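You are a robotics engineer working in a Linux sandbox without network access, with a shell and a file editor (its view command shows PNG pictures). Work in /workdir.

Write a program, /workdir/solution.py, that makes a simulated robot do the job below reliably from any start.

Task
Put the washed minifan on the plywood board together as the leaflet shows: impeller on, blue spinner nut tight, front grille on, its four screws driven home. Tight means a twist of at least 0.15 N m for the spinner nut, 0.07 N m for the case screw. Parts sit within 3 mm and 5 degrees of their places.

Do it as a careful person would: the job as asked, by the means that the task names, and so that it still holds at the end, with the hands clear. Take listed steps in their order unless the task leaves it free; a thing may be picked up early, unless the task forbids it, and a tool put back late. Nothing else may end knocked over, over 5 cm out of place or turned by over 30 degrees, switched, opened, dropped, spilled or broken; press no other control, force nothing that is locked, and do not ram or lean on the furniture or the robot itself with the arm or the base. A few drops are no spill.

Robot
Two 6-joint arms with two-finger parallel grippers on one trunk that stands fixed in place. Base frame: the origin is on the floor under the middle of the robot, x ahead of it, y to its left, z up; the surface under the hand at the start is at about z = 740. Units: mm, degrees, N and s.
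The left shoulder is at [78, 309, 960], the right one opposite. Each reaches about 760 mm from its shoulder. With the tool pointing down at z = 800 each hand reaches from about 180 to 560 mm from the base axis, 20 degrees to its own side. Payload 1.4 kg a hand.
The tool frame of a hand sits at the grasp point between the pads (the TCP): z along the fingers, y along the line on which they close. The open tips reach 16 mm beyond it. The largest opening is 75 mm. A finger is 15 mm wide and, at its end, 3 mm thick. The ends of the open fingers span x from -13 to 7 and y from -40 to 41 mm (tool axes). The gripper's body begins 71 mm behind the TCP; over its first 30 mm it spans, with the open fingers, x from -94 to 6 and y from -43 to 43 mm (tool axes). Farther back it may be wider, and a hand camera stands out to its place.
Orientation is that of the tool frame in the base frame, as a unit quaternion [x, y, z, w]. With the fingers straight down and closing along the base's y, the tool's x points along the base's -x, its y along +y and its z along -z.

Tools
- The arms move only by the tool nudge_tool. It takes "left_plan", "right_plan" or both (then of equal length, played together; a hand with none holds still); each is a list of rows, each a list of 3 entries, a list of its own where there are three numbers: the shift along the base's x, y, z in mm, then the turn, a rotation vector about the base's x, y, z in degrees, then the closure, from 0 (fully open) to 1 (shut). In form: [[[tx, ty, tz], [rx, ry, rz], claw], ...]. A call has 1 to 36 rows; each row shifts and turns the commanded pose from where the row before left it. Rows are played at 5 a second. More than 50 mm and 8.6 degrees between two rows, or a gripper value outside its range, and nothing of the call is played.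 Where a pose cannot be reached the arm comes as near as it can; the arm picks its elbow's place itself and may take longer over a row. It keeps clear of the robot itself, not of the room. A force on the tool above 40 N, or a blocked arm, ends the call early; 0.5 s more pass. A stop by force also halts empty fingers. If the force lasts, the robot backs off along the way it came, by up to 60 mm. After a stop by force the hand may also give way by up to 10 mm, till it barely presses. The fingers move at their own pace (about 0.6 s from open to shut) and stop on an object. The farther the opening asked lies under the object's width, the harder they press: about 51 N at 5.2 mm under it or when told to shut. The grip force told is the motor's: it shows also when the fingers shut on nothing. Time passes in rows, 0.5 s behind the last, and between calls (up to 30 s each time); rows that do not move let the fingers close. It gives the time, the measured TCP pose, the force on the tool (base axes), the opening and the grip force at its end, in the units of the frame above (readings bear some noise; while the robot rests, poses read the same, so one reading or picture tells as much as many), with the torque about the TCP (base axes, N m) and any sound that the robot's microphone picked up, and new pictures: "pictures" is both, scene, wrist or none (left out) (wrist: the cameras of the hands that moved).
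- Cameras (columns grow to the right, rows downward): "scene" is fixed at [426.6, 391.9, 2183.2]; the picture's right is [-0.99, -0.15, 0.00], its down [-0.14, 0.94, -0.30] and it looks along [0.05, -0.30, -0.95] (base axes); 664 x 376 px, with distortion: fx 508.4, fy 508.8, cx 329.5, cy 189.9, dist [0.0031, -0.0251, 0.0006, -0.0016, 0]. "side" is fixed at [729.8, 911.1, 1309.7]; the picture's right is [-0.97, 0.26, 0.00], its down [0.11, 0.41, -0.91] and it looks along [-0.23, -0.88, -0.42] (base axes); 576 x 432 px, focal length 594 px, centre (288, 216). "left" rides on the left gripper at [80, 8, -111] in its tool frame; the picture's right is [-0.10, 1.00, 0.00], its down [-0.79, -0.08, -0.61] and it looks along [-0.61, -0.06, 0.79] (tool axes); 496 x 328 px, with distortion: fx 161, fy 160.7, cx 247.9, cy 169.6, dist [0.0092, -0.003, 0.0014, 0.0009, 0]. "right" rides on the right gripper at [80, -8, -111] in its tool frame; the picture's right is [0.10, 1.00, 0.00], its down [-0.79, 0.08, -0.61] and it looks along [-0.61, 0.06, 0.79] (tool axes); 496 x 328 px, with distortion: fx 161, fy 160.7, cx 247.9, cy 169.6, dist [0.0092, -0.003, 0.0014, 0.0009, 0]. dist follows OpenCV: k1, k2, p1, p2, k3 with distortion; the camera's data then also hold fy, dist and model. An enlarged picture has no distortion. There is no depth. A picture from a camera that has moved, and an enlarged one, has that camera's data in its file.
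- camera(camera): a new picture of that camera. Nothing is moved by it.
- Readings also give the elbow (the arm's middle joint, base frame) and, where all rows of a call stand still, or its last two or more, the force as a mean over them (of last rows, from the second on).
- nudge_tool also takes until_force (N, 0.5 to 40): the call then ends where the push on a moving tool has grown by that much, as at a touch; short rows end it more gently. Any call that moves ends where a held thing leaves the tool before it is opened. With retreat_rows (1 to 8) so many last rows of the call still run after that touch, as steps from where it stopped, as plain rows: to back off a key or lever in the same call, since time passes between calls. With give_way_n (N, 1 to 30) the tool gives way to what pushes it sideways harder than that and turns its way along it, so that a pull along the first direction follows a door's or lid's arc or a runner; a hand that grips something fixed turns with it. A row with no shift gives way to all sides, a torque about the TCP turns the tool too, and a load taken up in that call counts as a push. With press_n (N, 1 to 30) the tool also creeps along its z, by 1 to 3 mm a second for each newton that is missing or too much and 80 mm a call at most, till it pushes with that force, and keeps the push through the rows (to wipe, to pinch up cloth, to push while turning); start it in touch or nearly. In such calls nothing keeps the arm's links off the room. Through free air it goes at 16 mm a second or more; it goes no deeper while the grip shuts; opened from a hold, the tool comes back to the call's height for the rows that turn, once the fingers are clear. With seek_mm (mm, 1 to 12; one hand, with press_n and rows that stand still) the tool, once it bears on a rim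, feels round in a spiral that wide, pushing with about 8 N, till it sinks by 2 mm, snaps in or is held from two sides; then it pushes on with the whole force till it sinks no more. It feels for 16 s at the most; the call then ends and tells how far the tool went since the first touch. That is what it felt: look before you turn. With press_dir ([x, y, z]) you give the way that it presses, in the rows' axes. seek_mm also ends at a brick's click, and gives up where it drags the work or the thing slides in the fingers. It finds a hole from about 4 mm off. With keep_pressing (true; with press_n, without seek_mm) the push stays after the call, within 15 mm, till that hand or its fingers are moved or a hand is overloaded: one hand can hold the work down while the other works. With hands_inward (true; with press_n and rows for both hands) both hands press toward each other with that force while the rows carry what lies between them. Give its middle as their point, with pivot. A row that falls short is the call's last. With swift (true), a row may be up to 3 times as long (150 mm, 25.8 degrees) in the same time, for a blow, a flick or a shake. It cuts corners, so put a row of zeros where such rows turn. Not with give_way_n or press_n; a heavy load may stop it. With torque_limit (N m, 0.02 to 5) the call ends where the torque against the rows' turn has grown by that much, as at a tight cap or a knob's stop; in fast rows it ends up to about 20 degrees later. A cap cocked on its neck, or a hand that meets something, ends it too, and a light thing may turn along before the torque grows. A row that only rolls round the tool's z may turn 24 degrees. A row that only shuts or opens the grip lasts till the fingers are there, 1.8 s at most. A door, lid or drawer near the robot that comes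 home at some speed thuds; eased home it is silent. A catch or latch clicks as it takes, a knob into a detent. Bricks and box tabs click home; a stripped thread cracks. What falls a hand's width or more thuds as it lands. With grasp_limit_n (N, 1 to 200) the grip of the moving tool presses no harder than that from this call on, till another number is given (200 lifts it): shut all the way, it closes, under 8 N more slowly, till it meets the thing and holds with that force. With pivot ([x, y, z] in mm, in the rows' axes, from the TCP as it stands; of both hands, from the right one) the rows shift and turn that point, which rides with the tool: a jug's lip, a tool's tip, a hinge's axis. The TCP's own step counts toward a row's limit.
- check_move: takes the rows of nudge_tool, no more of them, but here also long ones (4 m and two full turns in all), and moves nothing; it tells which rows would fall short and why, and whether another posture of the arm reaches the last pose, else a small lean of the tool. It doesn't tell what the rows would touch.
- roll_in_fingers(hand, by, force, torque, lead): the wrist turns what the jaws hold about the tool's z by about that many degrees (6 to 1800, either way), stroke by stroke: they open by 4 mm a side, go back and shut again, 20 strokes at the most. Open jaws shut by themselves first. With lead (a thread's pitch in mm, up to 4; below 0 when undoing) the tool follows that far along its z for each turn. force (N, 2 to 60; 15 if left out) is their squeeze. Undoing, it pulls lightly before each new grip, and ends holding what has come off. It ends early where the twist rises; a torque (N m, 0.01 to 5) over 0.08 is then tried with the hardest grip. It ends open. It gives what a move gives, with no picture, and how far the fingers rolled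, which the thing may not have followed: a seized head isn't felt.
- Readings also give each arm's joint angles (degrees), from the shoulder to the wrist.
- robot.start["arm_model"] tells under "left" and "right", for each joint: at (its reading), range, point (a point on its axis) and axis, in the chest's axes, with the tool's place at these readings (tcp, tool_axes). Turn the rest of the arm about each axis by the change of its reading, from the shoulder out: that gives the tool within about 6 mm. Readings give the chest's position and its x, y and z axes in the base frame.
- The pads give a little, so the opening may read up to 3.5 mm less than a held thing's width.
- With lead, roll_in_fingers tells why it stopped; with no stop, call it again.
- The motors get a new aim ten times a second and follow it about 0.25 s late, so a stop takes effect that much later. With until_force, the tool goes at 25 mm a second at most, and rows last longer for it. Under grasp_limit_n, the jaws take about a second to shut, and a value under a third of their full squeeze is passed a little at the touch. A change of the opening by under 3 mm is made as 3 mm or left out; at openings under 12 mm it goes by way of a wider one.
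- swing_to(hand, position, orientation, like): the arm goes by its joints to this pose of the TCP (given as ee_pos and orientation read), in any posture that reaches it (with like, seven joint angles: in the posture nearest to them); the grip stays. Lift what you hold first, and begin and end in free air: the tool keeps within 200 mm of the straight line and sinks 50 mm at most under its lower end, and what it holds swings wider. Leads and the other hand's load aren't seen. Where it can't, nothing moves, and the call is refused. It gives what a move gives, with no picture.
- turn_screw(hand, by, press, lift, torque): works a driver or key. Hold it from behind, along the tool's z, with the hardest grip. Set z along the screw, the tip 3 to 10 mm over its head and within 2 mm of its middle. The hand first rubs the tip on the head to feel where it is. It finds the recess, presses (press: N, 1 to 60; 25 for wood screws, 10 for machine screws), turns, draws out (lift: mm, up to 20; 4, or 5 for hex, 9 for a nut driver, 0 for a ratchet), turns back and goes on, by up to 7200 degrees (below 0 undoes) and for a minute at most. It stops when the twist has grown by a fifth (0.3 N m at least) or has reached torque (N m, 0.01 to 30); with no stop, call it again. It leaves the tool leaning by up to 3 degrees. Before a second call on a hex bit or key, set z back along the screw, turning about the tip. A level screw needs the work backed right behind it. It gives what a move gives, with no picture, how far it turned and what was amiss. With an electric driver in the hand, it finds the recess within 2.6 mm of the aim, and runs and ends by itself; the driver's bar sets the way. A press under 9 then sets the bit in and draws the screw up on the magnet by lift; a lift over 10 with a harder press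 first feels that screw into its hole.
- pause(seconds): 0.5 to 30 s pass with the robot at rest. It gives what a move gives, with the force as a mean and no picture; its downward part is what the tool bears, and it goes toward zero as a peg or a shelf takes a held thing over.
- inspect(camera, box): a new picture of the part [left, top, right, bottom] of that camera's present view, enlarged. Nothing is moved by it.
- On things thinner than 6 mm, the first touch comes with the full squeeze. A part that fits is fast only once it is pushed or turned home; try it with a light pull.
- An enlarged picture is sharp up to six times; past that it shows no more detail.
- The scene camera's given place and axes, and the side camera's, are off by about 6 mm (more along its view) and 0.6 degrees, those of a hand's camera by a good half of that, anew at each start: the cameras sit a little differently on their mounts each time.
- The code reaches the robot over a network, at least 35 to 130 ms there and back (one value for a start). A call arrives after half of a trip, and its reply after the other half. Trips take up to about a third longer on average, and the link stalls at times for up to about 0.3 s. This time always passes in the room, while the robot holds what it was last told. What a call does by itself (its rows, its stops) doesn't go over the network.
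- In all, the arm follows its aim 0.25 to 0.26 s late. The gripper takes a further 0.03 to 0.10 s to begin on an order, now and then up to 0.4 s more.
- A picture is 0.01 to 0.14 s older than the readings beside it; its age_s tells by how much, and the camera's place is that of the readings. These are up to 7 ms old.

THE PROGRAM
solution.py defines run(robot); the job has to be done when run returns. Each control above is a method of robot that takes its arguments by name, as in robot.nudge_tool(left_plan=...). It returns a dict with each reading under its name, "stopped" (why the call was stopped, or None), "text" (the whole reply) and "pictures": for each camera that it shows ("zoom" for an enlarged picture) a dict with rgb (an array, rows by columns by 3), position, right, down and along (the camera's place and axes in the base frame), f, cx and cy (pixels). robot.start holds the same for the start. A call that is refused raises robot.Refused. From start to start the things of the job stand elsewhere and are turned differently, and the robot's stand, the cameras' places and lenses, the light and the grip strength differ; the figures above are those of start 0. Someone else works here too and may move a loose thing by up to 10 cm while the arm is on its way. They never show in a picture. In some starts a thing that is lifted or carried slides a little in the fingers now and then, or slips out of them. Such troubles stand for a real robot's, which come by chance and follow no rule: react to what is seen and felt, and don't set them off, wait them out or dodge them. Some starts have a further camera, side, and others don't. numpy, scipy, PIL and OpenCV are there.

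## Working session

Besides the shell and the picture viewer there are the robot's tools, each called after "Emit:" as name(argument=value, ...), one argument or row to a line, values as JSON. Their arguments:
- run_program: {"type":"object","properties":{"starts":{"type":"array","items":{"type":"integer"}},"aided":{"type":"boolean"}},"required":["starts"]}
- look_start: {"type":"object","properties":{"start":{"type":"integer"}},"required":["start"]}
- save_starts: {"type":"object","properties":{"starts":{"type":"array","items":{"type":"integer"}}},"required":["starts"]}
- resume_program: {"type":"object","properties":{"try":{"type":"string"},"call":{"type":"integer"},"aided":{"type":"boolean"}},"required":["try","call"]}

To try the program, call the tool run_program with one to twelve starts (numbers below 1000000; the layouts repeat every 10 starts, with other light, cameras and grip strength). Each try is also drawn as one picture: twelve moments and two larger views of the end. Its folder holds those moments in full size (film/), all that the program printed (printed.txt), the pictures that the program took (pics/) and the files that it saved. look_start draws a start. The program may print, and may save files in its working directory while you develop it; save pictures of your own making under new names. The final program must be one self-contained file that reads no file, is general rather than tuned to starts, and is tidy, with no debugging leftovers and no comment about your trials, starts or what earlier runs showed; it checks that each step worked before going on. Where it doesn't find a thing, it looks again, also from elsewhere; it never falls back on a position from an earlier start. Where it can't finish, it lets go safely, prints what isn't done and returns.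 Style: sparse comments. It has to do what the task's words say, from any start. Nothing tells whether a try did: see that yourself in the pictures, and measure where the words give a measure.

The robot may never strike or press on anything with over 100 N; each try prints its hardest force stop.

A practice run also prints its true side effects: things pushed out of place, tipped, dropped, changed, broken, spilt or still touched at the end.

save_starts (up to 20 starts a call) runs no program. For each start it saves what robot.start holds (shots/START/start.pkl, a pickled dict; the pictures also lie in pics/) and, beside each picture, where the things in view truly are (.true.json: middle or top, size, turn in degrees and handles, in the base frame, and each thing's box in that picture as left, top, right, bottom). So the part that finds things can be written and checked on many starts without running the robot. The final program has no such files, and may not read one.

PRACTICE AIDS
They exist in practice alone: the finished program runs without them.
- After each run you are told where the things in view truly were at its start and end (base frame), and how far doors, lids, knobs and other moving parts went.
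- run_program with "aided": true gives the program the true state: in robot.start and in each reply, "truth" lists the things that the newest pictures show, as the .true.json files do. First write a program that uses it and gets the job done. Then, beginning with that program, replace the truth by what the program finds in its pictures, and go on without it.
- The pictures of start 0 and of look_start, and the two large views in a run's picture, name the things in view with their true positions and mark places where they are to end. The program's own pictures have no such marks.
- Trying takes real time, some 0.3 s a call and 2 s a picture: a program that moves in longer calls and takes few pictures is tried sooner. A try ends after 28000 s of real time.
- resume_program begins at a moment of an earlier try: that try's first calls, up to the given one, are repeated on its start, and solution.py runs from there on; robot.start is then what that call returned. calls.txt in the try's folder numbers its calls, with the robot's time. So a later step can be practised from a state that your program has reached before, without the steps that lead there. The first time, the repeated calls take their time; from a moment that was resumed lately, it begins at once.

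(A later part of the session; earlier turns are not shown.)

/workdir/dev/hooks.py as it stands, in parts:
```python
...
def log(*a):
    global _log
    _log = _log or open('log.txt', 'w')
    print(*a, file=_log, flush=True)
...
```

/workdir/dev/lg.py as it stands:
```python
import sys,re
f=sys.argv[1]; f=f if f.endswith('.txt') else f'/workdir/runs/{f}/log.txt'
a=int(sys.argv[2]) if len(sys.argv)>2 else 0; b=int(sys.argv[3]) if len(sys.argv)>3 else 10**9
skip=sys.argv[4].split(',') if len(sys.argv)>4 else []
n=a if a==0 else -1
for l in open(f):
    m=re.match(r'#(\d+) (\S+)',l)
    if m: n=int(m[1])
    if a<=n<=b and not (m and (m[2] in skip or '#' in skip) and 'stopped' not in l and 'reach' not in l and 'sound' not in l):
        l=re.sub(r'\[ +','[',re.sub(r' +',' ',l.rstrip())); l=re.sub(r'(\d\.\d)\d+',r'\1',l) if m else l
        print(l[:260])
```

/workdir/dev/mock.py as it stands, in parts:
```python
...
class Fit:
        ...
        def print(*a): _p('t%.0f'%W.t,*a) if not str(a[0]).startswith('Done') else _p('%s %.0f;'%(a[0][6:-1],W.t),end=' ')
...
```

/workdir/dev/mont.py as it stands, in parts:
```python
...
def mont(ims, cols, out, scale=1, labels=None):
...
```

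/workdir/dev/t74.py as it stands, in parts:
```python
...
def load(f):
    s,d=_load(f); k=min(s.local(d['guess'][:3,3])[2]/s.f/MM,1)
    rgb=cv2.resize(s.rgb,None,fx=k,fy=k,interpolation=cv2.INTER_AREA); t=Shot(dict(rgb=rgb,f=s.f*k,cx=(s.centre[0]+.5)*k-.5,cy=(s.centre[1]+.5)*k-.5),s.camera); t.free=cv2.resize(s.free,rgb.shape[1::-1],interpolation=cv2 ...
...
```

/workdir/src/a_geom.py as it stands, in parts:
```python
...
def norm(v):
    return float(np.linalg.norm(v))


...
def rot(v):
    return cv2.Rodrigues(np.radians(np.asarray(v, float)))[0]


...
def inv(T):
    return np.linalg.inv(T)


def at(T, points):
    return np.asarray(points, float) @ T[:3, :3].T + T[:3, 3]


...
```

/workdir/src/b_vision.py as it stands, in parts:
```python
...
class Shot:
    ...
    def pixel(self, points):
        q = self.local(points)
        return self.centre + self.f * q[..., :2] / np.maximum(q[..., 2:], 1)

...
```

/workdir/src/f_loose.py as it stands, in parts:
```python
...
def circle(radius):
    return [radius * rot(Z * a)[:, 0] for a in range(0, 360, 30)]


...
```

View /workdir/v/a.png

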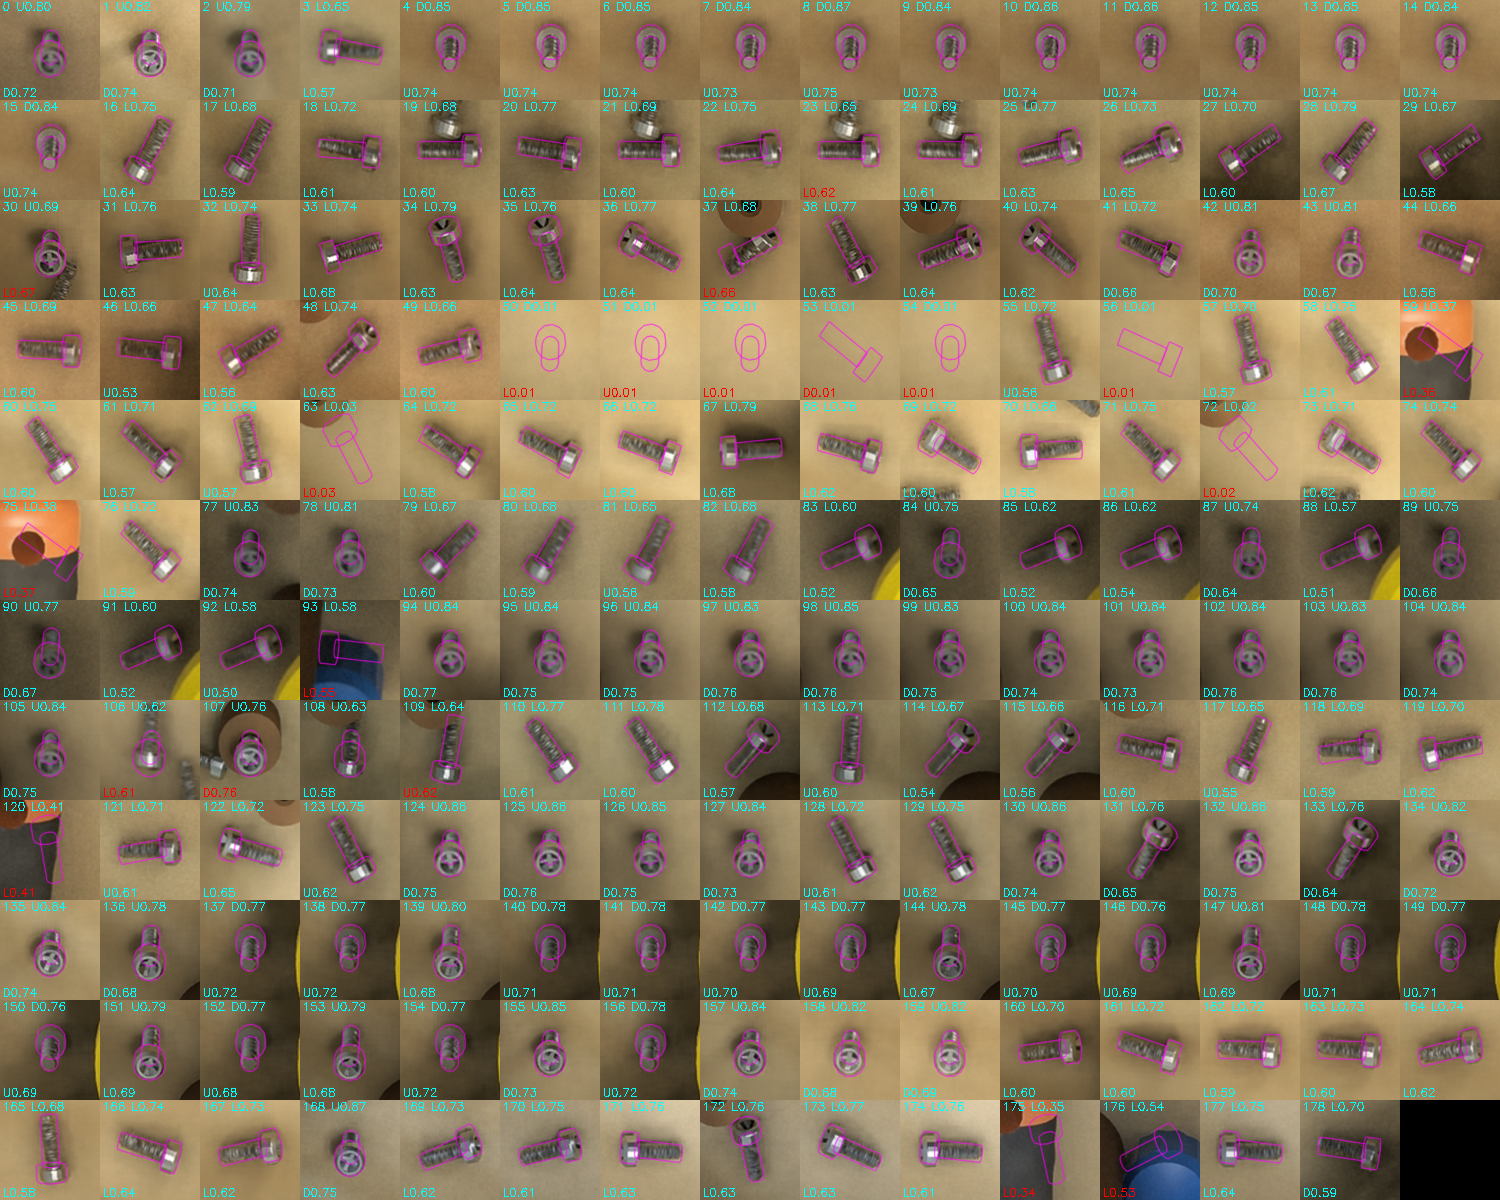

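```bash
cd /workdir; cat > dev/t99.py <<'E'
import re,glob,numpy as np,pickle
from numpy import array
np.set_printoptions(precision=0,suppress=True)
rows=[]
for f in sorted(glob.glob('runs/040_*/log.txt')):
    old=[]
    for l in open(f):
        if l.startswith('>> DROPPED screw'):
            m=re.match(r'>> DROPPED screw \[(.*?)\] (.*)',l); w=np.array(m[1].split(),float); now=eval(m[2])
            new=[n for n in now if all(np.linalg.norm(n[0]-o[0])>4 for o in old)]; old+=now
            if new:
                n=min(new,key=lambda n:np.linalg.norm((n[0]-w)[:2])); rows.append((w,n[0],n[1])); print(f[14:16],w,n[0],n[1],'d=%d'%np.linalg.norm((n[0]-w)[:2]),end=' | ' if len(rows)%2 else '\n')
            else: print(f[14:16],w,'?',end=' | ')
pickle.dump(rows,open('/tmp/drops.pkl','wb'))
E
python3 dev/t99.py; echo; grep -h -B2 "left the tool" runs/03[4-9]_*/log.txt | grep -B2 "left the tool" | grep -v "^--" | cut -c1-110 | grep -A2 "screw True"; cat dev/cover.py
```

```text
70 [150. -68.  23.] [135. -63. -84.] 80 d=14 | 70 [126. -73.  45.] [129. -91. -84.] 80 d=18
70 [119. -52.  52.] [130. -62. -84.] 80 d=14 | 70 [133. -15.  45.] [ 94. -25. -84.] 80 d=39
70 [104.  51.  51.] [ 78.  49. -84.] 80 d=26 | 70 [164. -13.  14.] [134.  43. -84.] 80 d=63
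71 [148. -64.  26.] [154. -63. -78.] 0 d=6 | 71 [122. -74.  49.] [139. -62. -84.] 79 d=21
71 [ 120. -117.   18.] [ 124. -122.  -84.] 80 d=5 | 71 [120. -58.  52.] [141. -40. -84.] 80 d=27
71 [122.  47.  49.] [138. 107. -84.] 80 d=62 | 71 [122. -22.  45.] [116. -21. -84.] 80 d=5
72 [147. -39.  36.] [154. -44. -78.] 0 d=7 | 72 [123. -10.  52.] [112. -14. -84.] 80 d=11
72 [164.  20.  21.] [170.   9. -78.] 1 d=12 | 72 [114.  30.  52.] [108.  16. -84.] 80 d=15
72 [155. -89.   5.] [ 159. -109.  -84.] 80 d=20 | 72 [128.  -9.  46.] [112. -27. -84.] 80 d=24
73 [145. -42.  38.] [145. -44. -84.] 80 d=1 | 73 [123.  46.  52.] [119.  42. -83.] 80 d=5
73 [170. -65.   1.] [173. -39. -85.] 80 d=26 | 73 [192.  49.  18.] [202.  46. -83.] 80 d=10
73 [222.  52.   2.] [198.  59. -83.] 80 d=25 | 74 [134. -64.  42.] [141. -54. -83.] 80 d=12
74 [ 186. -112.  -20.] [ 204. -114.  -77.] 0 d=18 | 74 [ 107. -118.   29.] [ 118. -120.  -77.] 0 d=11
74 [  34. -111.   52.] [  42. -109.  -77.] 1 d=8 | 74 [188.  27. -18.] [181.  41. -83.] 80 d=16
74 [114.  68.  51.] [ 77. 118. -83.] 80 d=61 | 75 [112. -46.  52.] [115. -47. -78.] 0 d=3
75 [127. -75.  42.] [123. -71. -84.] 80 d=5 | 75 [  83. -110.   52.] [  87. -107.  -78.] 0 d=4
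75 [118. -79.  48.] [105. -79. -84.] 80 d=13 | 76 [164. -67.   7.] [230. -61. -84.] 80 d=66
76 [ 206. -116.  -28.] [ 207. -115.  -84.] 80 d=1 | 76 [193. -62. -20.] [208. -50. -83.] 80 d=18
76 [120.   5.  48.] [102.  61. -84.] 80 d=59 | 76 [118.  48.  50.] [122. 143. -83.] 80 d=95
77 [155. -55.  22.] [153. -75. -84.] 80 d=19 | 77 [182. -19.  -0.] [186. -16. -84.] 79 d=5
77 [181. -63.  -2.] [210. -60. -84.] 80 d=28 | 78 [148. -67.  25.] [159. -63. -84.] 80 d=11
78 [189. -98. -12.] [252. -83. -84.] 80 d=64 | 78 [  66. -111.   52.] [  72. -114.  -78.] 0 d=6
78 [108. -55.  52.] [ 88. -39. -84.] 80 d=26 | 78 [  75. -113.   51.] [ 32. -70. -84.] 80 d=60
79 [139. -32.  49.] [145. -36. -78.] 0 d=7 | 79 [136. -27.  52.] ? | 79 [107.  60.  52.] [113.  61. -78.] 0 d=5
79 [116. -20.  52.] [ 90. -31. -78.] 180 d=28 | 79 [138. -85.  25.] [151. -88. -78.] 0 d=13
79 [136. -84.  28.] [137. -88. -78.] 0 d=3 | 82 [130. -16.  52.] [134. -24. -78.] 0 d=8
82 [133. -23.  52.] ? | 82 [112.  62.  52.] [116.  48. -84.] 80 d=15 | 82 [136. -16.  52.] [143. -19. -84.] 80 d=7
82 [277.  12.   6.] [280.   8. -83.] 80 d=4 | 82 [156.  -8.  23.] [121.  16. -84.] 80 d=42
83 [157. -54.  20.] [157. -60. -78.] 1 d=5 | 83 [221. -79. -32.] ? | 83 [131.  23.  52.] [152.  19. -83.] 80 d=21
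83 [ 134. -100.   19.] [ 153. -113.  -84.] 80 d=22 | 83 [119.  -9.  47.] [ 93. -11. -84.] 80 d=25

>> take t324 screw True 7.6 [16.43 -0.05 19.84]
#263 travel t326.8 r at [141.62 -35.47  50.67] err [0. 0. 0.] [-0. -0.  0.] F [ 0.4 -0.4 -0.5] M [-0.01, 0.0, 
#676 settle t888.3 r at [ 174.03 -126.    -68.82] err [-0.39  0.25 -0.55] [0.16 0.   0.15] F [-0.2 -0.1  0.6] 
--
>> take t534 screw True 7.8 [ 9.23  0.06 28.43]
#372 travel t536.2 r at [120.17 -83.93  67.03] err [0. 0. 0.] [-0.  0.  0.] F [-1.5 -0.6 -1.6] M [0.05, -0.02,
#499 take t642.5 r at [324.85  13.72 -54.49] err [-0.66 -2.14 -8.43] [-1.24  0.06 -0.35] F [ 1.7 -0.3 -1.4] M 
import sys; sys.argv=['x']
src=open('/workdir/dev/mock.py').read().split("if __name__")[0]; exec(src)
for n in (0,2):
    W=World(n); L,R=Hand(W,'left'),Hand(W,'right'); draw_board(L,R); part=LYING_SCREW
    R.can=lambda *g: min(map(R.room,g))>=2 and not any(W.short('right',T) for T in g)
    print(n)
    for y in range(100,-201,-20):
        row=''
        for x in range(-60,261,20):
            if np.hypot(x,y)<115 or np.linalg.norm(abs(np.array([x,y]))-76.1)<36: row+='  #'; continue
            ok=0
            for a in range(0,180,20):
                seen=R.board@shift(x,y,-87-14*(abs(y)>165))@spin(a)@part.rest
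                ok+=any(comes_down(R,lying_grip(part,turn,lean)(seen)) for lean in (0,20,-10,35,-20,45) for turn in (0,180,30,210,-30,150))
            row+='%3d'%ok
        print('%4d'%y,row,flush=True)
```

```bash
cd /workdir; R=runs/040_start; python3 - <<'E'
exec(open('/workdir/dev/sil.py').read())
sel=[]
for it in items:
    if it['kind']=='search': continue
    shot,d=load(it['f']); C=inv(d['meta']['board'])@shot.camera
    p=shot.pixel(at(d['meta']['board'],(0,0,-70)))
    if C[2,3]<10 : print(it['f'],C[:3,3],C[:3,2],p)
E
ls runs/040_start71/pics | head -3; ls runs/040_start71/film
```

```text
runs/037_start21/f126_fallen_screw.pkl [209.46 -31.62   7.51] [-0.66 -0.61 -0.45] [-772.84  176.89]
runs/037_start26/f106_fallen_screw.pkl [ 225.3  -137.11    4.64] [-0.61  0.66 -0.45] [504.35 468.65]
runs/037_start30/f136_fallen_screw.pkl [289.77 -78.72   2.7 ] [-0.85  0.26 -0.45] [279.58 485.33]
runs/040_start70/f100_fallen_screw.pkl [345.97 -80.81  -4.89] [-0.9  -0.34 -0.28] [-370.46  390.32]
runs/040_start70/f107_fallen_screw.pkl [ 309.22 -110.26  -11.51] [-0.95 -0.14 -0.29] [-229.45  371.62]
runs/040_start70/f114_fallen_screw.pkl [355.39 -87.75  -4.74] [-0.96  0.08 -0.28] [ 89.86 453.59]
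runs/040_start70/f139_fallen_screw.pkl [ 305.95 -109.76   -5.28] [-0.95 -0.14 -0.27] [-243.73  389.25]
runs/040_start70/f183_fallen_screw.pkl [ 230.98 -148.53  -19.92] [-0.69  0.66 -0.3 ] [440.38 425.39]
runs/040_start70/f206_fallen_screw.pkl [350.33 -88.81   1.9 ] [-0.94  0.08 -0.33] [ 90.12 481.79]
runs/040_start70/f212_fallen_screw.pkl [245.47   5.52 -12.48] [-0.83 -0.55 -0.13] [-235.15  314.79]
runs/040_start70/f213_fallen_screw.pkl [245.79   7.23 -45.61] [-0.83 -0.55 -0.13] [-304.06  264.74]
runs/040_start70/f214_fallen_screw.pkl [350.16  70.56  -9.41] [-0.83 -0.54 -0.14] [-87.5  231.97]
runs/040_start70/f215_fallen_screw.pkl [350.16  70.56  -9.41] [-0.83 -0.54 -0.14] [  5.03 210.51]
runs/040_start71/f100_fallen_screw.pkl [340.42 -66.21 -11.98] [-0.87 -0.43 -0.25] [-478.4   357.53]
runs/040_start71/f106_fallen_screw.pkl [ 253.12 -134.53  -10.29] [-0.85  0.51 -0.13] [273.5  405.54]
runs/040_start71/f107_fallen_screw.pkl [ 252.97 -134.65  -45.46] [-0.85  0.51 -0.13] [286.16 328.15]
runs/040_start71/f108_fallen_screw.pkl [353.61 -81.44 -10.89] [-0.79  0.6  -0.13] [664.94 274.29]
runs/040_start71/f109_fallen_screw.pkl [353.61 -81.44 -10.89] [-0.79  0.6  -0.13] [546.11 242.28]
runs/040_start71/f116_fallen_screw.pkl [ 308.11 -133.31  -18.6 ] [-0.97  0.04 -0.25] [-130.19  380.16]
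runs/040_start71/f123_fallen_screw.pkl [355.05 -74.52 -18.64] [-0.97 -0.01 -0.25] [ 29.46 398.84]
runs/040_start71/f134_fallen_screw.pkl [ 308.69 -133.79  -18.92] [-0.97  0.04 -0.25] [-129.16  378.  ]
runs/040_start71/f141_fallen_screw.pkl [354.57 -75.04 -18.1 ] [-0.97 -0.01 -0.25] [ 28.54 403.62]
runs/040_start71/f148_fallen_screw.pkl [355.27 -74.5  -19.92] [-0.97 -0.01 -0.25] [ 26.67 398.23]
runs/040_start71/f159_fallen_screw.pkl [ 309.   -133.55  -19.14] [-0.97  0.04 -0.25] [-126.36  379.09]
runs/040_start71/f166_fallen_screw.pkl [354.79 -74.7  -18.83] [-0.97 -0.01 -0.25] [ 33.12 400.53]
runs/040_start71/f175_fallen_screw.pkl [346.41 -74.33  -0.45] [-0.92 -0.01 -0.39] [ 13.09 484.84]
runs/040_start71/f182_fallen_screw.pkl [347.85 -73.96  -1.07] [-0.92 -0.01 -0.38] [ 19.66 472.19]
runs/040_start71/f189_fallen_screw.pkl [346.81 -73.98   6.81] [-0.92 -0.02 -0.39] [ 17.43 499.54]
runs/040_start71/f200_fallen_screw.pkl [ 149.37 -192.13  -13.64] [-0.08  0.99 -0.13] [829.35 364.09]
runs/040_start71/f201_fallen_screw.pkl [ 150.22 -191.1   -46.54] [-0.09  0.99 -0.12] [874.7  335.67]
runs/040_start71/f228_fallen_screw.pkl [ 214.77 -149.43  -12.47] [-0.55  0.82 -0.13] [540.07 394.72]
runs/040_start71/f229_fallen_screw.pkl [ 212.92 -149.71  -46.43] [-0.54  0.83 -0.13] [598.04 346.58]
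runs/040_start71/f245_fallen_screw.pkl [275.21 -24.86 -21.82] [-0.94 -0.18 -0.3 ] [-30.9  362.71]
runs/040_start71/f281_fallen_screw.pkl [ 210.08 -187.37  -23.67] [-0.41  0.87 -0.29] [635.59 428.14]
runs/040_start71/f288_fallen_screw.pkl [175.64  25.5    8.98] [-0.14 -0.84 -0.53] [-1509.11  -171.99]
runs/040_start72/f099_fallen_screw.pkl [ 186.14 -214.98    8.17] [ 0.23  0.95 -0.21] [1231.23  305.47]
runs/040_start72/f100_fallen_screw.pkl [ 186.77 -215.15  -27.01] [ 0.23  0.95 -0.22] [1537.56  331.33]
runs/040_start72/f106_fallen_screw.pkl [ 185.74 -217.64    6.12] [ 0.23  0.95 -0.21] [1229.95  310.84]
runs/040_start72/f107_fallen_screw.pkl [ 186.56 -214.43  -26.41] [ 0.23  0.95 -0.22] [1532.07  329.67]
runs/040_start72/f114_fallen_screw.pkl [ 178.96 -184.43  -27.61] [-0.18  0.96 -0.21] [864.09 340.87]
runs/040_start72/f115_fallen_screw.pkl [ 179.   -184.22  -23.31] [-0.18  0.96 -0.22] [862.87 329.93]
runs/040_start72/f121_fallen_screw.pkl [ 188.32 -264.87    7.57] [ 0.23  0.95 -0.22] [1049.75  360.9 ]
runs/040_start72/f122_fallen_screw.pkl [ 185.64 -264.31  -27.42] [ 0.24  0.95 -0.21] [1340.81  373.6 ]
runs/040_start72/f128_fallen_screw.pkl [ 194.23 -264.2     7.14] [-0.15  0.96 -0.22] [613.49 402.47]
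runs/040_start72/f129_fallen_screw.pkl [ 196.   -267.02  -26.18] [-0.15  0.96 -0.22] [734.31 383.01]
runs/040_start72/f136_fallen_screw.pkl [ 192.77 -253.68  -18.56] [-0.15  0.96 -0.22] [758.27 363.92]
runs/040_start72/f142_fallen_screw.pkl [ 193.55 -267.3     9.1 ] [-0.15  0.97 -0.21] [623.   407.71]
runs/040_start72/f143_fallen_screw.pkl [ 195.17 -266.74  -26.62] [-0.14  0.97 -0.21] [729.67 378.5 ]
runs/040_start72/f150_fallen_screw.pkl [ 195.27 -267.36  -26.26] [-0.15  0.97 -0.21] [735.77 383.49]
runs/040_start72/f156_fallen_screw.pkl [ 195.22 -265.85    8.35] [-0.15  0.96 -0.22] [613.05 404.18]
runs/040_start72/f157_fallen_screw.pkl [ 195.29 -267.34  -25.99] [-0.15  0.97 -0.21] [728.05 380.85]
runs/040_start72/f163_fallen_screw.pkl [ 195.57 -266.35    9.44] [-0.15  0.97 -0.22] [611.78 406.31]
runs/040_start72/f164_fallen_screw.pkl [ 194.6  -267.08  -26.81] [-0.15  0.97 -0.21] [730.93 376.5 ]
runs/040_start72/f170_fallen_screw.pkl [ 193.6  -269.38    9.65] [-0.15  0.96 -0.22] [624.27 407.57]
runs/040_start72/f171_fallen_screw.pkl [ 195.1  -266.92  -26.12] [-0.15  0.96 -0.22] [737.37 386.87]
runs/040_start72/f180_fallen_screw.pkl [ 192.25 -255.06    8.57] [-0.14  0.9  -0.41] [737.05 485.33]
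runs/040_start72/f187_fallen_screw.pkl [ 186.35 -119.42    3.62] [-0.12  0.9  -0.42] [1244.16  285.98]
runs/040_start72/f217_fallen_screw.pkl [ 154.72 -243.15   -3.73] [ 0.46  0.83 -0.33] [1851.62  316.17]
runs/040_start72/f253_fallen_screw.pkl [ 160.03 -234.8     9.53] [-0.04  0.85 -0.53] [839.24 493.47]
runs/040_start73/f104_fallen_screw.pkl [ 268.27 -249.84  -18.08] [-0.35  0.89 -0.28] [698.75 442.99]
runs/040_start73/f115_fallen_screw.pkl [ 268.33 -249.97  -16.74] [-0.35  0.89 -0.28] [688.5  438.64]
runs/040_start73/f122_fallen_screw.pkl [ 268.21 -249.98  -18.38] [-0.35  0.9  -0.28] [690.3  432.01]
runs/040_start73/f129_fallen_screw.pkl [ 239.93 -241.56  -17.17] [-0.47  0.84 -0.28] [488.91 427.23]
runs/040_start73/f136_fallen_screw.pkl [ 268.11 -250.19  -17.16] [-0.35  0.89 -0.28] [688.74 439.44]
runs/040_start73/f143_fallen_screw.pkl [ 268.52 -250.11  -17.02] [-0.35  0.89 -0.28] [685.42 441.83]
runs/040_start73/f154_fallen_screw.pkl [ 267.87 -250.74  -17.74] [-0.35  0.9  -0.27] [693.3  434.57]
runs/040_start73/f160_fallen_screw.pkl [ 262.83 -212.22    3.13] [-0.31  0.94 -0.17] [689.18 395.99]
runs/040_start73/f161_fallen_screw.pkl [ 263.96 -212.27  -33.24] [-0.31  0.94 -0.17] [848.08 373.91]
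runs/040_start73/f174_fallen_screw.pkl [ 165.96 -251.32   -7.44] [ 0.37  0.87 -0.32] [1603.64  362.94]
runs/040_start73/f181_fallen_screw.pkl [ 105.95 -243.69   -6.71] [ 0.47  0.82 -0.32] [1438.59  336.72]
runs/040_start73/f210_fallen_screw.pkl [ 279.58 -186.41    8.92] [-0.78  0.44 -0.45] [162.32 517.3 ]
runs/040_start73/f246_fallen_screw.pkl [ 248.31 -128.57  -23.73] [-0.73  0.61 -0.31] [432.07 409.64]
runs/040_start73/f257_fallen_screw.pkl [ 241.42 -132.98  -24.  ] [-0.69  0.65 -0.3 ] [471.29 406.18]
runs/040_start73/f273_fallen_screw.pkl [292.95 -97.38 -24.25] [-0.84  0.44 -0.3 ] [384.04 426.6 ]
runs/040_start73/f283_fallen_screw.pkl [ 235.09 -145.96  -15.94] [-0.67  0.73 -0.12] [468.18 398.12]
runs/040_start73/f284_fallen_screw.pkl [ 235.4  -143.92  -48.84] [-0.67  0.73 -0.13] [503.35 330.2 ]
runs/040_start73/f345_fallen_screw.pkl [297.82 -73.51 -23.69] [-0.92  0.25 -0.3 ] [250.12 424.3 ]
runs/040_start73/f369_fallen_screw.pkl [291.8  -76.08 -25.4 ] [-0.91  0.28 -0.3 ] [270.03 420.09]
runs/040_start73/f370_fallen_screw.pkl [290.43 -75.62   9.33] [-0.91  0.28 -0.3 ] [275.34 319.93]
runs/040_start73/f371_fallen_screw.pkl [290.43 -75.62   9.33] [-0.91  0.28 -0.3 ] [266.95 271.68]
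runs/040_start74/f095_fallen_screw.pkl [343.47 -63.32   8.29] [-0.88 -0.42 -0.21] [-306.24  340.73]
runs/040_start74/f096_fallen_screw.pkl [343.88 -61.96 -25.92] [-0.88 -0.43 -0.21] [-488.41  303.72]
runs/040_start74/f102_fallen_screw.pkl [341.86 -62.86   9.3 ] [-0.88 -0.43 -0.21] [-303.71  343.19]
runs/040_start74/f103_fallen_screw.pkl [344.68 -62.21 -26.21] [-0.88 -0.43 -0.21] [-467.78  301.25]
runs/040_start74/f109_fallen_screw.pkl [348.14 -60.98   8.18] [-0.88 -0.42 -0.22] [-324.42  341.05]
runs/040_start74/f110_fallen_screw.pkl [345.26 -63.39 -19.22] [-0.88 -0.43 -0.2 ] [-461.92  323.86]
runs/040_start74/f117_fallen_screw.pkl [361.09 -71.44 -25.46] [-0.98 -0.01 -0.22] [  9.34 369.61]
runs/040_start74/f124_fallen_screw.pkl [344.34 -63.21 -23.35] [-0.88 -0.42 -0.21] [-462.38  318.23]
runs/040_start74/f131_fallen_screw.pkl [341.5  -61.57 -18.03] [-0.88 -0.43 -0.2 ] [-483.98  324.66]
runs/040_start74/f137_fallen_screw.pkl [340.14 -88.03   9.77] [-0.97 -0.15 -0.22] [-108.09  377.39]
runs/040_start74/f138_fallen_screw.pkl [341.67 -88.64 -24.41] [-0.96 -0.16 -0.21] [-210.52  332.98]
runs/040_start74/f172_fallen_screw.pkl [353.73 -70.89  -7.11] [-0.94 -0.01 -0.35] [  7.75 449.29]
runs/040_start74/f179_fallen_screw.pkl [ 230.69 -192.56   -5.83] [-0.79  0.51 -0.35] [ 89.77 412.84]
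runs/040_start74/f186_fallen_screw.pkl [355.6  -69.55   3.29] [-0.94 -0.01 -0.35] [  0.3  470.82]
runs/040_start74/f269_fallen_screw.pkl [ 214.37 -170.07  -14.46] [-0.52  0.84 -0.14] [505.23 405.68]
runs/040_start74/f270_fallen_screw.pkl [ 212.67 -170.86  -49.48] [-0.51  0.85 -0.12] [554.1 335.3]
runs/040_start74/f271_fallen_screw.pkl [ 309.79 -114.3   -15.01] [-0.54  0.83 -0.12] [914.73 240.48]
runs/040_start74/f285_fallen_screw.pkl [255.57 -38.08   9.99] [-0.55  0.63 -0.54] [964.85 479.7 ]
runs/040_start75/f107_fallen_screw.pkl [335.01 -76.81 -10.48] [-0.89 -0.38 -0.27] [-423.88  384.26]
runs/040_start75/f114_fallen_screw.pkl [ 301.21 -138.87  -18.29] [-0.95  0.09 -0.28] [-98.84 403.58]
runs/040_start75/f124_fallen_screw.pkl [352.84 -81.88   0.59] [-0.99  0.05 -0.16] [116.14 392.14]
runs/040_start75/f125_fallen_screw.pkl [355.97 -84.62 -34.6 ] [-0.98  0.05 -0.18] [ 81.08 348.04]
runs/040_start75/f132_fallen_screw.pkl [348.78 -83.15 -19.66] [-0.96  0.05 -0.28] [ 65.7  420.35]
runs/040_start75/f144_fallen_screw.pkl [ 301.09 -105.79  -19.51] [-0.94 -0.17 -0.28] [-278.76  364.28]
runs/040_start75/f151_fallen_screw.pkl [ 301.64 -139.33  -20.33] [-0.96  0.09 -0.28] [-95.83 392.89]
runs/040_start75/f158_fallen_screw.pkl [ 302.06 -138.98  -19.52] [-0.95  0.09 -0.28] [-91.74 396.25]
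runs/040_start75/f165_fallen_screw.pkl [ 301.33 -139.09  -19.88] [-0.96  0.09 -0.28] [-92.56 393.02]
runs/040_start75/f178_fallen_screw.pkl [351.49 -83.64   6.4 ] [-0.98  0.05 -0.21] [114.86 409.89]
runs/040_start75/f179_fallen_screw.pkl [351.02 -82.62 -28.56] [-0.98  0.04 -0.21] [ 67.26 380.29]
runs/040_start75/f185_fallen_screw.pkl [351.04 -83.43   6.85] [-0.97  0.06 -0.22] [115.73 410.05]
runs/040_start75/f186_fallen_screw.pkl [351.1  -83.36 -27.84] [-0.97  0.05 -0.22] [ 72.39 381.03]
runs/040_start75/f198_fallen_screw.pkl [ 244.57 -198.78   -5.09] [-0.2   0.93 -0.32] [976.07 461.8 ]
runs/040_start75/f204_fallen_screw.pkl [252.19 -54.32  -7.05] [-1.    0.01 -0.1 ] [113.9  317.08]
runs/040_start75/f205_fallen_screw.pkl [252.6  -53.69 -42.63] [-0.99  0.01 -0.1 ] [ 61.21 282.76]
runs/040_start76/f099_fallen_screw.pkl [ 174.04 -251.68  -12.7 ] [ 0.33  0.91 -0.25] [1516.69  378.37]
runs/040_start76/f106_fallen_screw.pkl [ 297.92 -186.47  -20.31] [-0.55  0.8  -0.25] [636.36 418.43]
runs/040_start76/f117_fallen_screw.pkl [ 275.3  -216.31  -19.34] [-0.71  0.66 -0.25] [309.21 416.31]
runs/040_start76/f124_fallen_screw.pkl [ 274.7  -215.01  -18.72] [-0.71  0.65 -0.25] [303.17 418.32]
runs/040_start76/f131_fallen_screw.pkl [ 297.72 -186.85  -19.29] [-0.55  0.8  -0.25] [640.32 419.11]
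runs/040_start76/f142_fallen_screw.pkl [ 296.71 -186.01  -19.88] [-0.55  0.8  -0.25] [644.32 419.55]
runs/040_start76/f149_fallen_screw.pkl [ 145.25 -257.37  -12.56] [ 0.21  0.95 -0.25] [1053.7   396.08]
runs/040_start76/f179_fallen_screw.pkl [ 144.26 -263.26    4.56] [ 0.21  0.97 -0.09] [1042.87  219.83]
runs/040_start76/f180_fallen_screw.pkl [ 144.26 -263.26    4.56] [ 0.21  0.97 -0.09] [840.29 202.78]
runs/040_start76/f187_fallen_screw.pkl [ 267.06 -204.19  -24.4 ] [-0.32  0.92 -0.22] [849.06 394.97]
runs/040_start76/f194_fallen_screw.pkl [ 298.19 -188.26  -24.59] [-0.55  0.81 -0.21] [647.57 399.87]
runs/040_start76/f201_fallen_screw.pkl [ 298.07 -187.41  -24.35] [-0.55  0.81 -0.22] [645.87 402.6 ]
runs/040_start76/f208_fallen_screw.pkl [ 299.17 -188.51  -24.65] [-0.55  0.81 -0.21] [645.1  400.31]
runs/040_start77/f104_fallen_screw.pkl [ 254.52 -240.39  -17.75] [-0.54  0.8  -0.25] [430.58 410.61]
runs/040_start77/f111_fallen_screw.pkl [ 282.63 -250.63  -19.13] [-0.43  0.87 -0.24] [608.7  423.53]
runs/040_start77/f118_fallen_screw.pkl [ 282.21 -250.96  -19.  ] [-0.42  0.87 -0.25] [614.51 422.79]
runs/040_start77/f125_fallen_screw.pkl [ 281.77 -250.42  -18.95] [-0.42  0.87 -0.25] [613.3  424.55]
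runs/040_start77/f132_fallen_screw.pkl [ 283.09 -250.69  -18.65] [-0.43  0.87 -0.25] [614.38 427.37]
runs/040_start77/f139_fallen_screw.pkl [ 282.98 -250.7   -18.5 ] [-0.42  0.87 -0.25] [609.87 422.7 ]
runs/040_start77/f146_fallen_screw.pkl [ 282.2  -250.93  -18.58] [-0.42  0.87 -0.25] [619.14 429.46]
runs/040_start77/f153_fallen_screw.pkl [ 282.42 -250.28  -18.2 ] [-0.43  0.87 -0.25] [609.12 428.74]
runs/040_start77/f162_fallen_screw.pkl [ 281.52 -245.98   -7.83] [-0.42  0.85 -0.33] [612.42 466.19]
runs/040_start77/f176_fallen_screw.pkl [ 252.18 -237.16   -6.72] [-0.53  0.78 -0.33] [436.02 456.54]
runs/040_start77/f183_fallen_screw.pkl [ 247.78 -228.92    9.82] [-0.51  0.74 -0.44] [429.12 518.75]
runs/040_start77/f190_fallen_screw.pkl [ 250.02 -236.66   -7.62] [-0.53  0.78 -0.33] [433.2  452.61]
runs/040_start77/f197_fallen_screw.pkl [ 185.24 -251.97    9.9 ] [-0.06  0.89 -0.45] [803.91 482.31]
runs/040_start77/f204_fallen_screw.pkl [ 246.67 -229.68    9.03] [-0.51  0.74 -0.44] [435.16 516.1 ]
runs/040_start77/f211_fallen_screw.pkl [ 219.69 -252.64   -6.69] [-0.31  0.89 -0.34] [609.59 456.14]
runs/040_start77/f243_fallen_screw.pkl [ 233.19 -232.1   -23.32] [-0.45  0.85 -0.29] [519.92 445.93]
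runs/040_start78/f098_fallen_screw.pkl [ 310.   -136.62    9.94] [-0.98  0.05 -0.21] [-20.76 381.65]
runs/040_start78/f099_fallen_screw.pkl [ 309.22 -137.14  -25.25] [-0.98  0.05 -0.21] [-113.88  356.4 ]
runs/040_start78/f110_fallen_screw.pkl [356.07 -76.14 -23.93] [-0.98 -0.02 -0.22] [ 33.81 386.43]
runs/040_start78/f121_fallen_screw.pkl [339.39 -68.9  -23.79] [-0.88 -0.44 -0.2 ] [-471.71  318.57]
runs/040_start78/f127_fallen_screw.pkl [ 310.01 -135.09    9.02] [-0.98  0.04 -0.21] [-27.66 386.65]
runs/040_start78/f128_fallen_screw.pkl [ 310.41 -135.52  -24.7 ] [-0.98  0.04 -0.21] [-111.09  354.89]
runs/040_start78/f139_fallen_screw.pkl [356.19 -76.48 -24.62] [-0.98 -0.02 -0.21] [ 31.83 377.88]
runs/040_start78/f146_fallen_screw.pkl [ 309.88 -135.16  -24.07] [-0.98  0.04 -0.21] [-122.87  358.57]
runs/040_start78/f152_fallen_screw.pkl [353.64 -78.77   9.64] [-0.98 -0.02 -0.21] [ 86.83 408.9 ]
runs/040_start78/f153_fallen_screw.pkl [356.24 -77.17 -23.69] [-0.98 -0.02 -0.21] [ 28.21 382.97]
runs/040_start78/f160_fallen_screw.pkl [ 309.4  -136.67  -24.01] [-0.98  0.05 -0.21] [-115.65  360.97]
runs/040_start78/f167_fallen_screw.pkl [ 309.27 -136.2   -25.29] [-0.98  0.05 -0.21] [-116.    356.14]
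runs/040_start78/f174_fallen_screw.pkl [ 309.58 -135.1   -24.37] [-0.98  0.04 -0.22] [-111.64  357.59]
runs/040_start78/f181_fallen_screw.pkl [ 309.55 -135.87  -24.76] [-0.97  0.05 -0.22] [-104.88  355.09]
runs/040_start78/f191_fallen_screw.pkl [346.13 -76.45  -0.94] [-0.92 -0.01 -0.38] [ 20.76 475.64]
runs/040_start78/f198_fallen_screw.pkl [346.05 -76.55  -0.98] [-0.92 -0.02 -0.38] [ 21.88 475.04]
runs/040_start78/f205_fallen_screw.pkl [ 341.2  -109.5    -0.73] [-0.9   0.22 -0.38] [188.51 502.34]
runs/040_start78/f212_fallen_screw.pkl [346.41 -76.12   6.39] [-0.92 -0.01 -0.38] [ 22.75 499.21]
runs/040_start78/f279_fallen_screw.pkl [  59.03 -256.44   -7.01] [ 0.06  0.99 -0.09] [439.37 338.96]
runs/040_start78/f280_fallen_screw.pkl [  59.66 -257.08  -39.9 ] [ 0.05  0.99 -0.09] [521.54 316.35]
runs/040_start79/f097_fallen_screw.pkl [ 209.91 -156.87    8.59] [-0.46  0.86 -0.22] [559.91 365.71]
runs/040_start79/f098_fallen_screw.pkl [ 211.56 -158.62  -24.99] [-0.46  0.86 -0.22] [677.8 340.6]
runs/040_start79/f099_fallen_screw.pkl [ 211.21 -158.6   -24.84] [-0.47  0.86 -0.22] [675.79 346.83]
runs/040_start79/f105_fallen_screw.pkl [ 266.52 -202.03    9.01] [-0.32  0.92 -0.22] [692.03 406.43]
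runs/040_start79/f106_fallen_screw.pkl [ 266.3  -201.94  -29.13] [-0.33  0.92 -0.21] [869.92 396.38]
runs/040_start79/f112_fallen_screw.pkl [ 210.45 -155.42    9.62] [-0.46  0.86 -0.22] [564.1  366.73]
runs/040_start79/f113_fallen_screw.pkl [ 212.3  -155.01  -24.51] [-0.46  0.86 -0.22] [690.94 352.66]
runs/040_start79/f114_fallen_screw.pkl [ 211.58 -156.52  -24.58] [-0.47  0.86 -0.21] [687.92 346.11]
runs/040_start79/f140_fallen_screw.pkl [ 236.49 -237.61    7.45] [-0.13  0.89 -0.45] [931.76 482.74]
runs/040_start79/f214_fallen_screw.pkl [ 316.12 -199.85    4.87] [-0.72  0.53 -0.45] [311.35 539.36]
runs/040_start79/f263_fallen_screw.pkl [ 215.22 -194.05    5.13] [-0.47  0.76 -0.45] [513.81 489.47]
runs/040_start79/f275_fallen_screw.pkl [ 144.09 -210.56    3.88] [-0.05  0.89 -0.45] [787.61 432.12]
runs/040_start82/f101_fallen_screw.pkl [ 189.33 -252.15  -18.28] [-0.14  0.96 -0.25] [774.08 364.13]
runs/040_start82/f107_fallen_screw.pkl [ 226.97 -125.82    9.51] [-0.65  0.72 -0.26] [481.59 367.65]
runs/040_start82/f108_fallen_screw.pkl [ 226.01 -125.29  -24.94] [-0.65  0.72 -0.26] [567.24 361.61]
runs/040_start82/f109_fallen_screw.pkl [ 225.26 -126.99  -22.57] [-0.65  0.72 -0.25] [556.51 346.6 ]
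runs/040_start82/f115_fallen_screw.pkl [ 191.74 -263.75    9.1 ] [-0.13  0.96 -0.25] [623.51 406.04]
runs/040_start82/f116_fallen_screw.pkl [ 192.14 -262.84  -25.03] [-0.14  0.96 -0.25] [742.8  390.25]
runs/040_start82/f123_fallen_screw.pkl [ 226.11 -127.77  -25.75] [-0.65  0.72 -0.26] [559.28 352.23]
runs/040_start82/f172_fallen_screw.pkl [ 158.04 -253.13   -2.39] [ 0.11  0.9  -0.41] [978.97 430.54]
runs/040_start82/f179_fallen_screw.pkl [ 157.92 -252.53    4.5 ] [ 0.1   0.9  -0.42] [978.34 455.66]
runs/040_start82/f186_fallen_screw.pkl [ 157.13 -235.77    3.73] [ 0.44  0.79 -0.42] [1872.87  286.32]
runs/040_start82/f234_fallen_screw.pkl [ 198.42 -142.91  -15.89] [-0.4   0.91 -0.14] [706.36 375.81]
runs/040_start82/f235_fallen_screw.pkl [ 198.22 -143.17  -53.67] [-0.41  0.9  -0.13] [780.21 324.45]
runs/040_start82/f236_fallen_screw.pkl [389.93 -55.59 -17.29] [-0.95  0.28 -0.13] [388.96 247.79]
runs/040_start83/f090_fallen_screw.pkl [ 271.07 -255.23  -16.48] [-0.35  0.89 -0.28] [670.43 433.21]
runs/040_start83/f097_fallen_screw.pkl [ 271.3  -255.88  -15.36] [-0.36  0.89 -0.29] [667.3  434.52]
runs/040_start83/f104_fallen_screw.pkl [ 265.45 -208.88  -16.08] [-0.31  0.91 -0.28] [848.55 416.25]
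runs/040_start83/f111_fallen_screw.pkl [ 243.82 -246.3   -15.53] [-0.48  0.83 -0.29] [475.9  419.88]
runs/040_start83/f118_fallen_screw.pkl [ 271.48 -255.03  -17.31] [-0.36  0.89 -0.28] [671.07 428.27]
runs/040_start83/f125_fallen_screw.pkl [ 266.4  -208.04  -17.21] [-0.31  0.91 -0.28] [844.28 405.95]
runs/040_start83/f132_fallen_screw.pkl [ 271.14 -254.91  -16.72] [-0.35  0.89 -0.28] [678.69 434.79]
runs/040_start83/f139_fallen_screw.pkl [ 266.21 -207.36  -16.22] [-0.31  0.91 -0.28] [844.98 413.09]
runs/040_start83/f148_fallen_screw.pkl [ 297.56 -228.75    6.91] [-0.54  0.72 -0.45] [490.05 529.11]
runs/040_start83/f187_fallen_screw.pkl [ 220.18 -175.24    7.16] [-0.42  0.79 -0.45] [629.78 452.39]
runs/040_start83/f238_fallen_screw.pkl [ 242.62 -206.56    8.92] [-0.58  0.61 -0.53] [329.86 543.22]
000_left.json
000_left.png
000_right.json
00_0s.png
01_42s.png
02_92s.png
03_131s.png
04_185s.png
05_262s.png
06_404s.png
07_556s.png
08_688s.png
09_804s.png
10_997s.png
11_1131s.png
```

View /workdir/start0/pics/000_side.png

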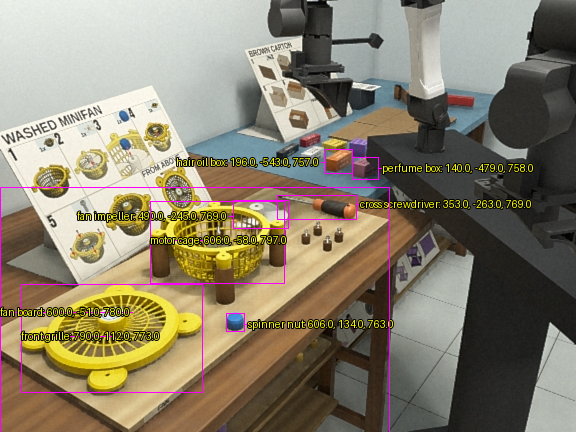

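```bash
cd /workdir; python3 - <<'E'
exec(open('/workdir/dev/sil.py').read())
ims=[]
for f in ('82/f236','73/f371','70/f215','71/f109'):
    shot,d=load(glob.glob('runs/040_start%s_*'%f)[0]); B=d['meta']['board']; C=inv(B)@shot.camera; s=1.5
    im=cv2.resize(np.ascontiguousarray(255*(shot.rgb[...,::-1]/255)**.7).astype(np.uint8),None,fx=s,fy=s,interpolation=cv2.INTER_CUBIC)
    for r,z in ((99,10),(92,-8),(90,-35),(85,-55),(72,-72),(55,-85)):
        for p in shot.pixel(at(B,[r*rot(Z*a)[:,0]+z*Z for a in range(0,360,3)])): cv2.circle(im,(int(p[0]*s),int(p[1]*s)),1,(255,0,255),-1)
    ims.append(im)
mont(ims,2,'v/a.png')
E
python3 dev/lg.py 040_start72 815 990 '#' | grep -v "^ f" | cut -c1-200 | grep -v "find_tip\|correct" | head -30; echo; python3 dev/lg.py 040_start71 905 1010 '#' | grep -v "^ f" | cut -c1-200 | grep -v "correct" | head -24
```

```text
>> lay t944 screw
>> search t950 screw [523.64 -268.01 757.71] on board [263.54 -11.9 -82.91] 119.16104402732246 [('case scre', [([461.0, -91.0, 757.0], -49.0, 80), ([522.0, -110.0, 757.0], -124.0, 80), ([572.0, -68.0,
>> take t967 screw True 7.7 [15.65 -0.08 22.68]
>> hover t976 [0.33 0.03 15.69]
>> landed [-5.73 7.81 12.3 ] [-1.8 -1.1 5.8] [(array([-1.57, -1.59, 15. ]), 63.0, 3)]
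>> feel_in t988 [-5.31 8.82 12.67] [0. 0.3 3.5]
>> hover t992 [0.02 -0.31 14.91]
>> landed [-5.89 7.43 11.69] [-0.8 -1. 4.2] [(array([-2.38, -0.43, 15. ]), 62.0, 3)]
>> feel_in t1000 [-6.69 8.13 11.78] [-0.7 -1.8 4.6]
>> hover t1002 [-0.23 -0.48 13.94]
>> landed [-5.51 8.43 12.06] [-2. 0.4 5.3] [(array([-3.19, 0.72, 15. ]), 62.0, 2)]
>> feel_in t1010 [-5.19 8.99 12.58] [-1.2 -0.6 3.7]
>> hover t1012 [-0.25 -0.46 14.82]
>> landed [-5.31 6.9 10.56] [-2.1 -3. 5.4] [(array([-1.92, -3.56, 14. ]), 64.0, 21)]
>> feel_in t1020 [-3.41 4.98 5.32] [-1.6 -1. 3.1]
>> hover t1026 [-0.05 0.23 12.49]
>> landed [-3.25 4.71 8.5 ] [-3.3 -3.9 5.5] [(array([-0.3 , -5.88, 14. ]), 63.0, 6)]
>> feel_in t1034 [-2.71 -0.31 -0.21] [0.9 0.9 -0.5]
>> set_in t1034 True [-76.1 -76.1] [-2.71 -0.31 -0.21] [0.9 0.9 -0.5] [(array([0.17, -9.01, 5. ]), 73.0, 0)]
>> slide_board t1072 [-69.32 80.4 -0. ] [545.4 77.02 840.94] -76.5424082893059 [('motor cag', [([551.0, 78.0, 797.0], -77.0, 0)])]
>> return_board t1072 call 915

>> take t1006 screw True 7.7 [16.88 0.1 18.97]
>> find_tip left (array([0.49, 0.67, -0.55]), array([-4.68, -0.53, 15.32]), array([0.05, 0. , 1. ])) arm [-0.02 -0.25 15.74] TRUE [(array([-2.78, -8.07, 21. ]), -147.0, 3)]
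>> find_tip right None arm [-0.02 -0.25 15.74] TRUE [(array([-2.78, -8.07, 21. ]), -148.0, 3)]
>> find_tip left (array([0.5 , 0.67, -0.55]), array([-0.3 , -1.07, 15.06]), array([0.05, -0. , 1. ])) arm [0.1 -0.49 14.68] TRUE [(array([0.75, -8.84, 21. ]), -148.0, 3)]
>> find_tip right None arm [0.1 -0.49 14.68] TRUE [(array([0.75, -8.84, 21. ]), -148.0, 3)]
>> hover t1020 [0.13 -0.5 14.61]
>> landed [-9.96 5.06 13.05] [-0.1 -0.3 5.8] [(array([-8.36, -3.73, 20. ]), -147.0, 6)]
>> feel_in t1028 [-10.38 5.65 13.24] [-1. 0.7 4.1]
>> find_tip left None arm [-1.47 -0.77 15.02] TRUE [(array([0.77, -7.43, 21. ]), -148.0, 3)]
>> find_tip left None arm [-1.47 -0.77 15.02] TRUE [(array([0.77, -7.43, 21. ]), -148.0, 3)]
>> find_tip left None arm [-1.47 -0.77 15.02] TRUE [(array([0.77, -7.43, 21. ]), -148.0, 3)]
>> find_tip left (array([0.59, 0.65, -0.47]), array([4.11, -4.54, 15.99]), array([0.05, -0. , 1. ])) arm [-1.47 -0.77 15.02] TRUE [(array([0.77, -7.43, 21. ]), -148.0, 3)]
>> find_tip right None arm [-1.47 -0.77 15.02] TRUE [(array([0.77, -7.43, 21. ]), -148.0, 3)]
>> find_tip left (array([0.58, 0.66, -0.47]), array([-1.69, -2.36, 16.97]), array([0.05, -0. , 1. ])) arm [0.21 0.15 15. ] TRUE [(array([-4.86, -5.91, 22. ]), -148.0, 3)]
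>> find_tip right None arm [0.21 0.15 15. ] TRUE [(array([-4.86, -5.91, 22. ]), -148.0, 3)]
>> hover t1039 [0.51 0.15 15.18]
>> landed [-8.38 6.37 12.01] [-0.4 0.3 4. ] [(array([-14.66, -0.09, 20. ]), -147.0, 6)]
>> feel_in t1047 [-9.17 6.45 12.02] [1.1 0.1 3.8]
>> find_tip left None arm [0.1 -0.24 14.97] TRUE [(array([-5.56, -5.2 , 22. ]), -148.0, 2)]
>> find_tip left None arm [0.1 -0.24 14.97] TRUE [(array([-5.56, -5.2 , 22. ]), -148.0, 2)]
>> find_tip left None arm [0.1 -0.24 14.97] TRUE [(array([-5.56, -5.2 , 22. ]), -148.0, 2)]
>> find_tip left None arm [0.1 -0.24 14.97] TRUE [(array([-5.56, -5.2 , 22. ]), -148.0, 2)]
>> find_tip left None arm [0.1 -0.24 14.97] TRUE [(array([-5.56, -5.2 , 22. ]), -148.0, 2)]
>> find_tip left None arm [0.1 -0.24 14.97] TRUE [(array([-5.56, -5.2 , 22. ]), -148.0, 2)]
```

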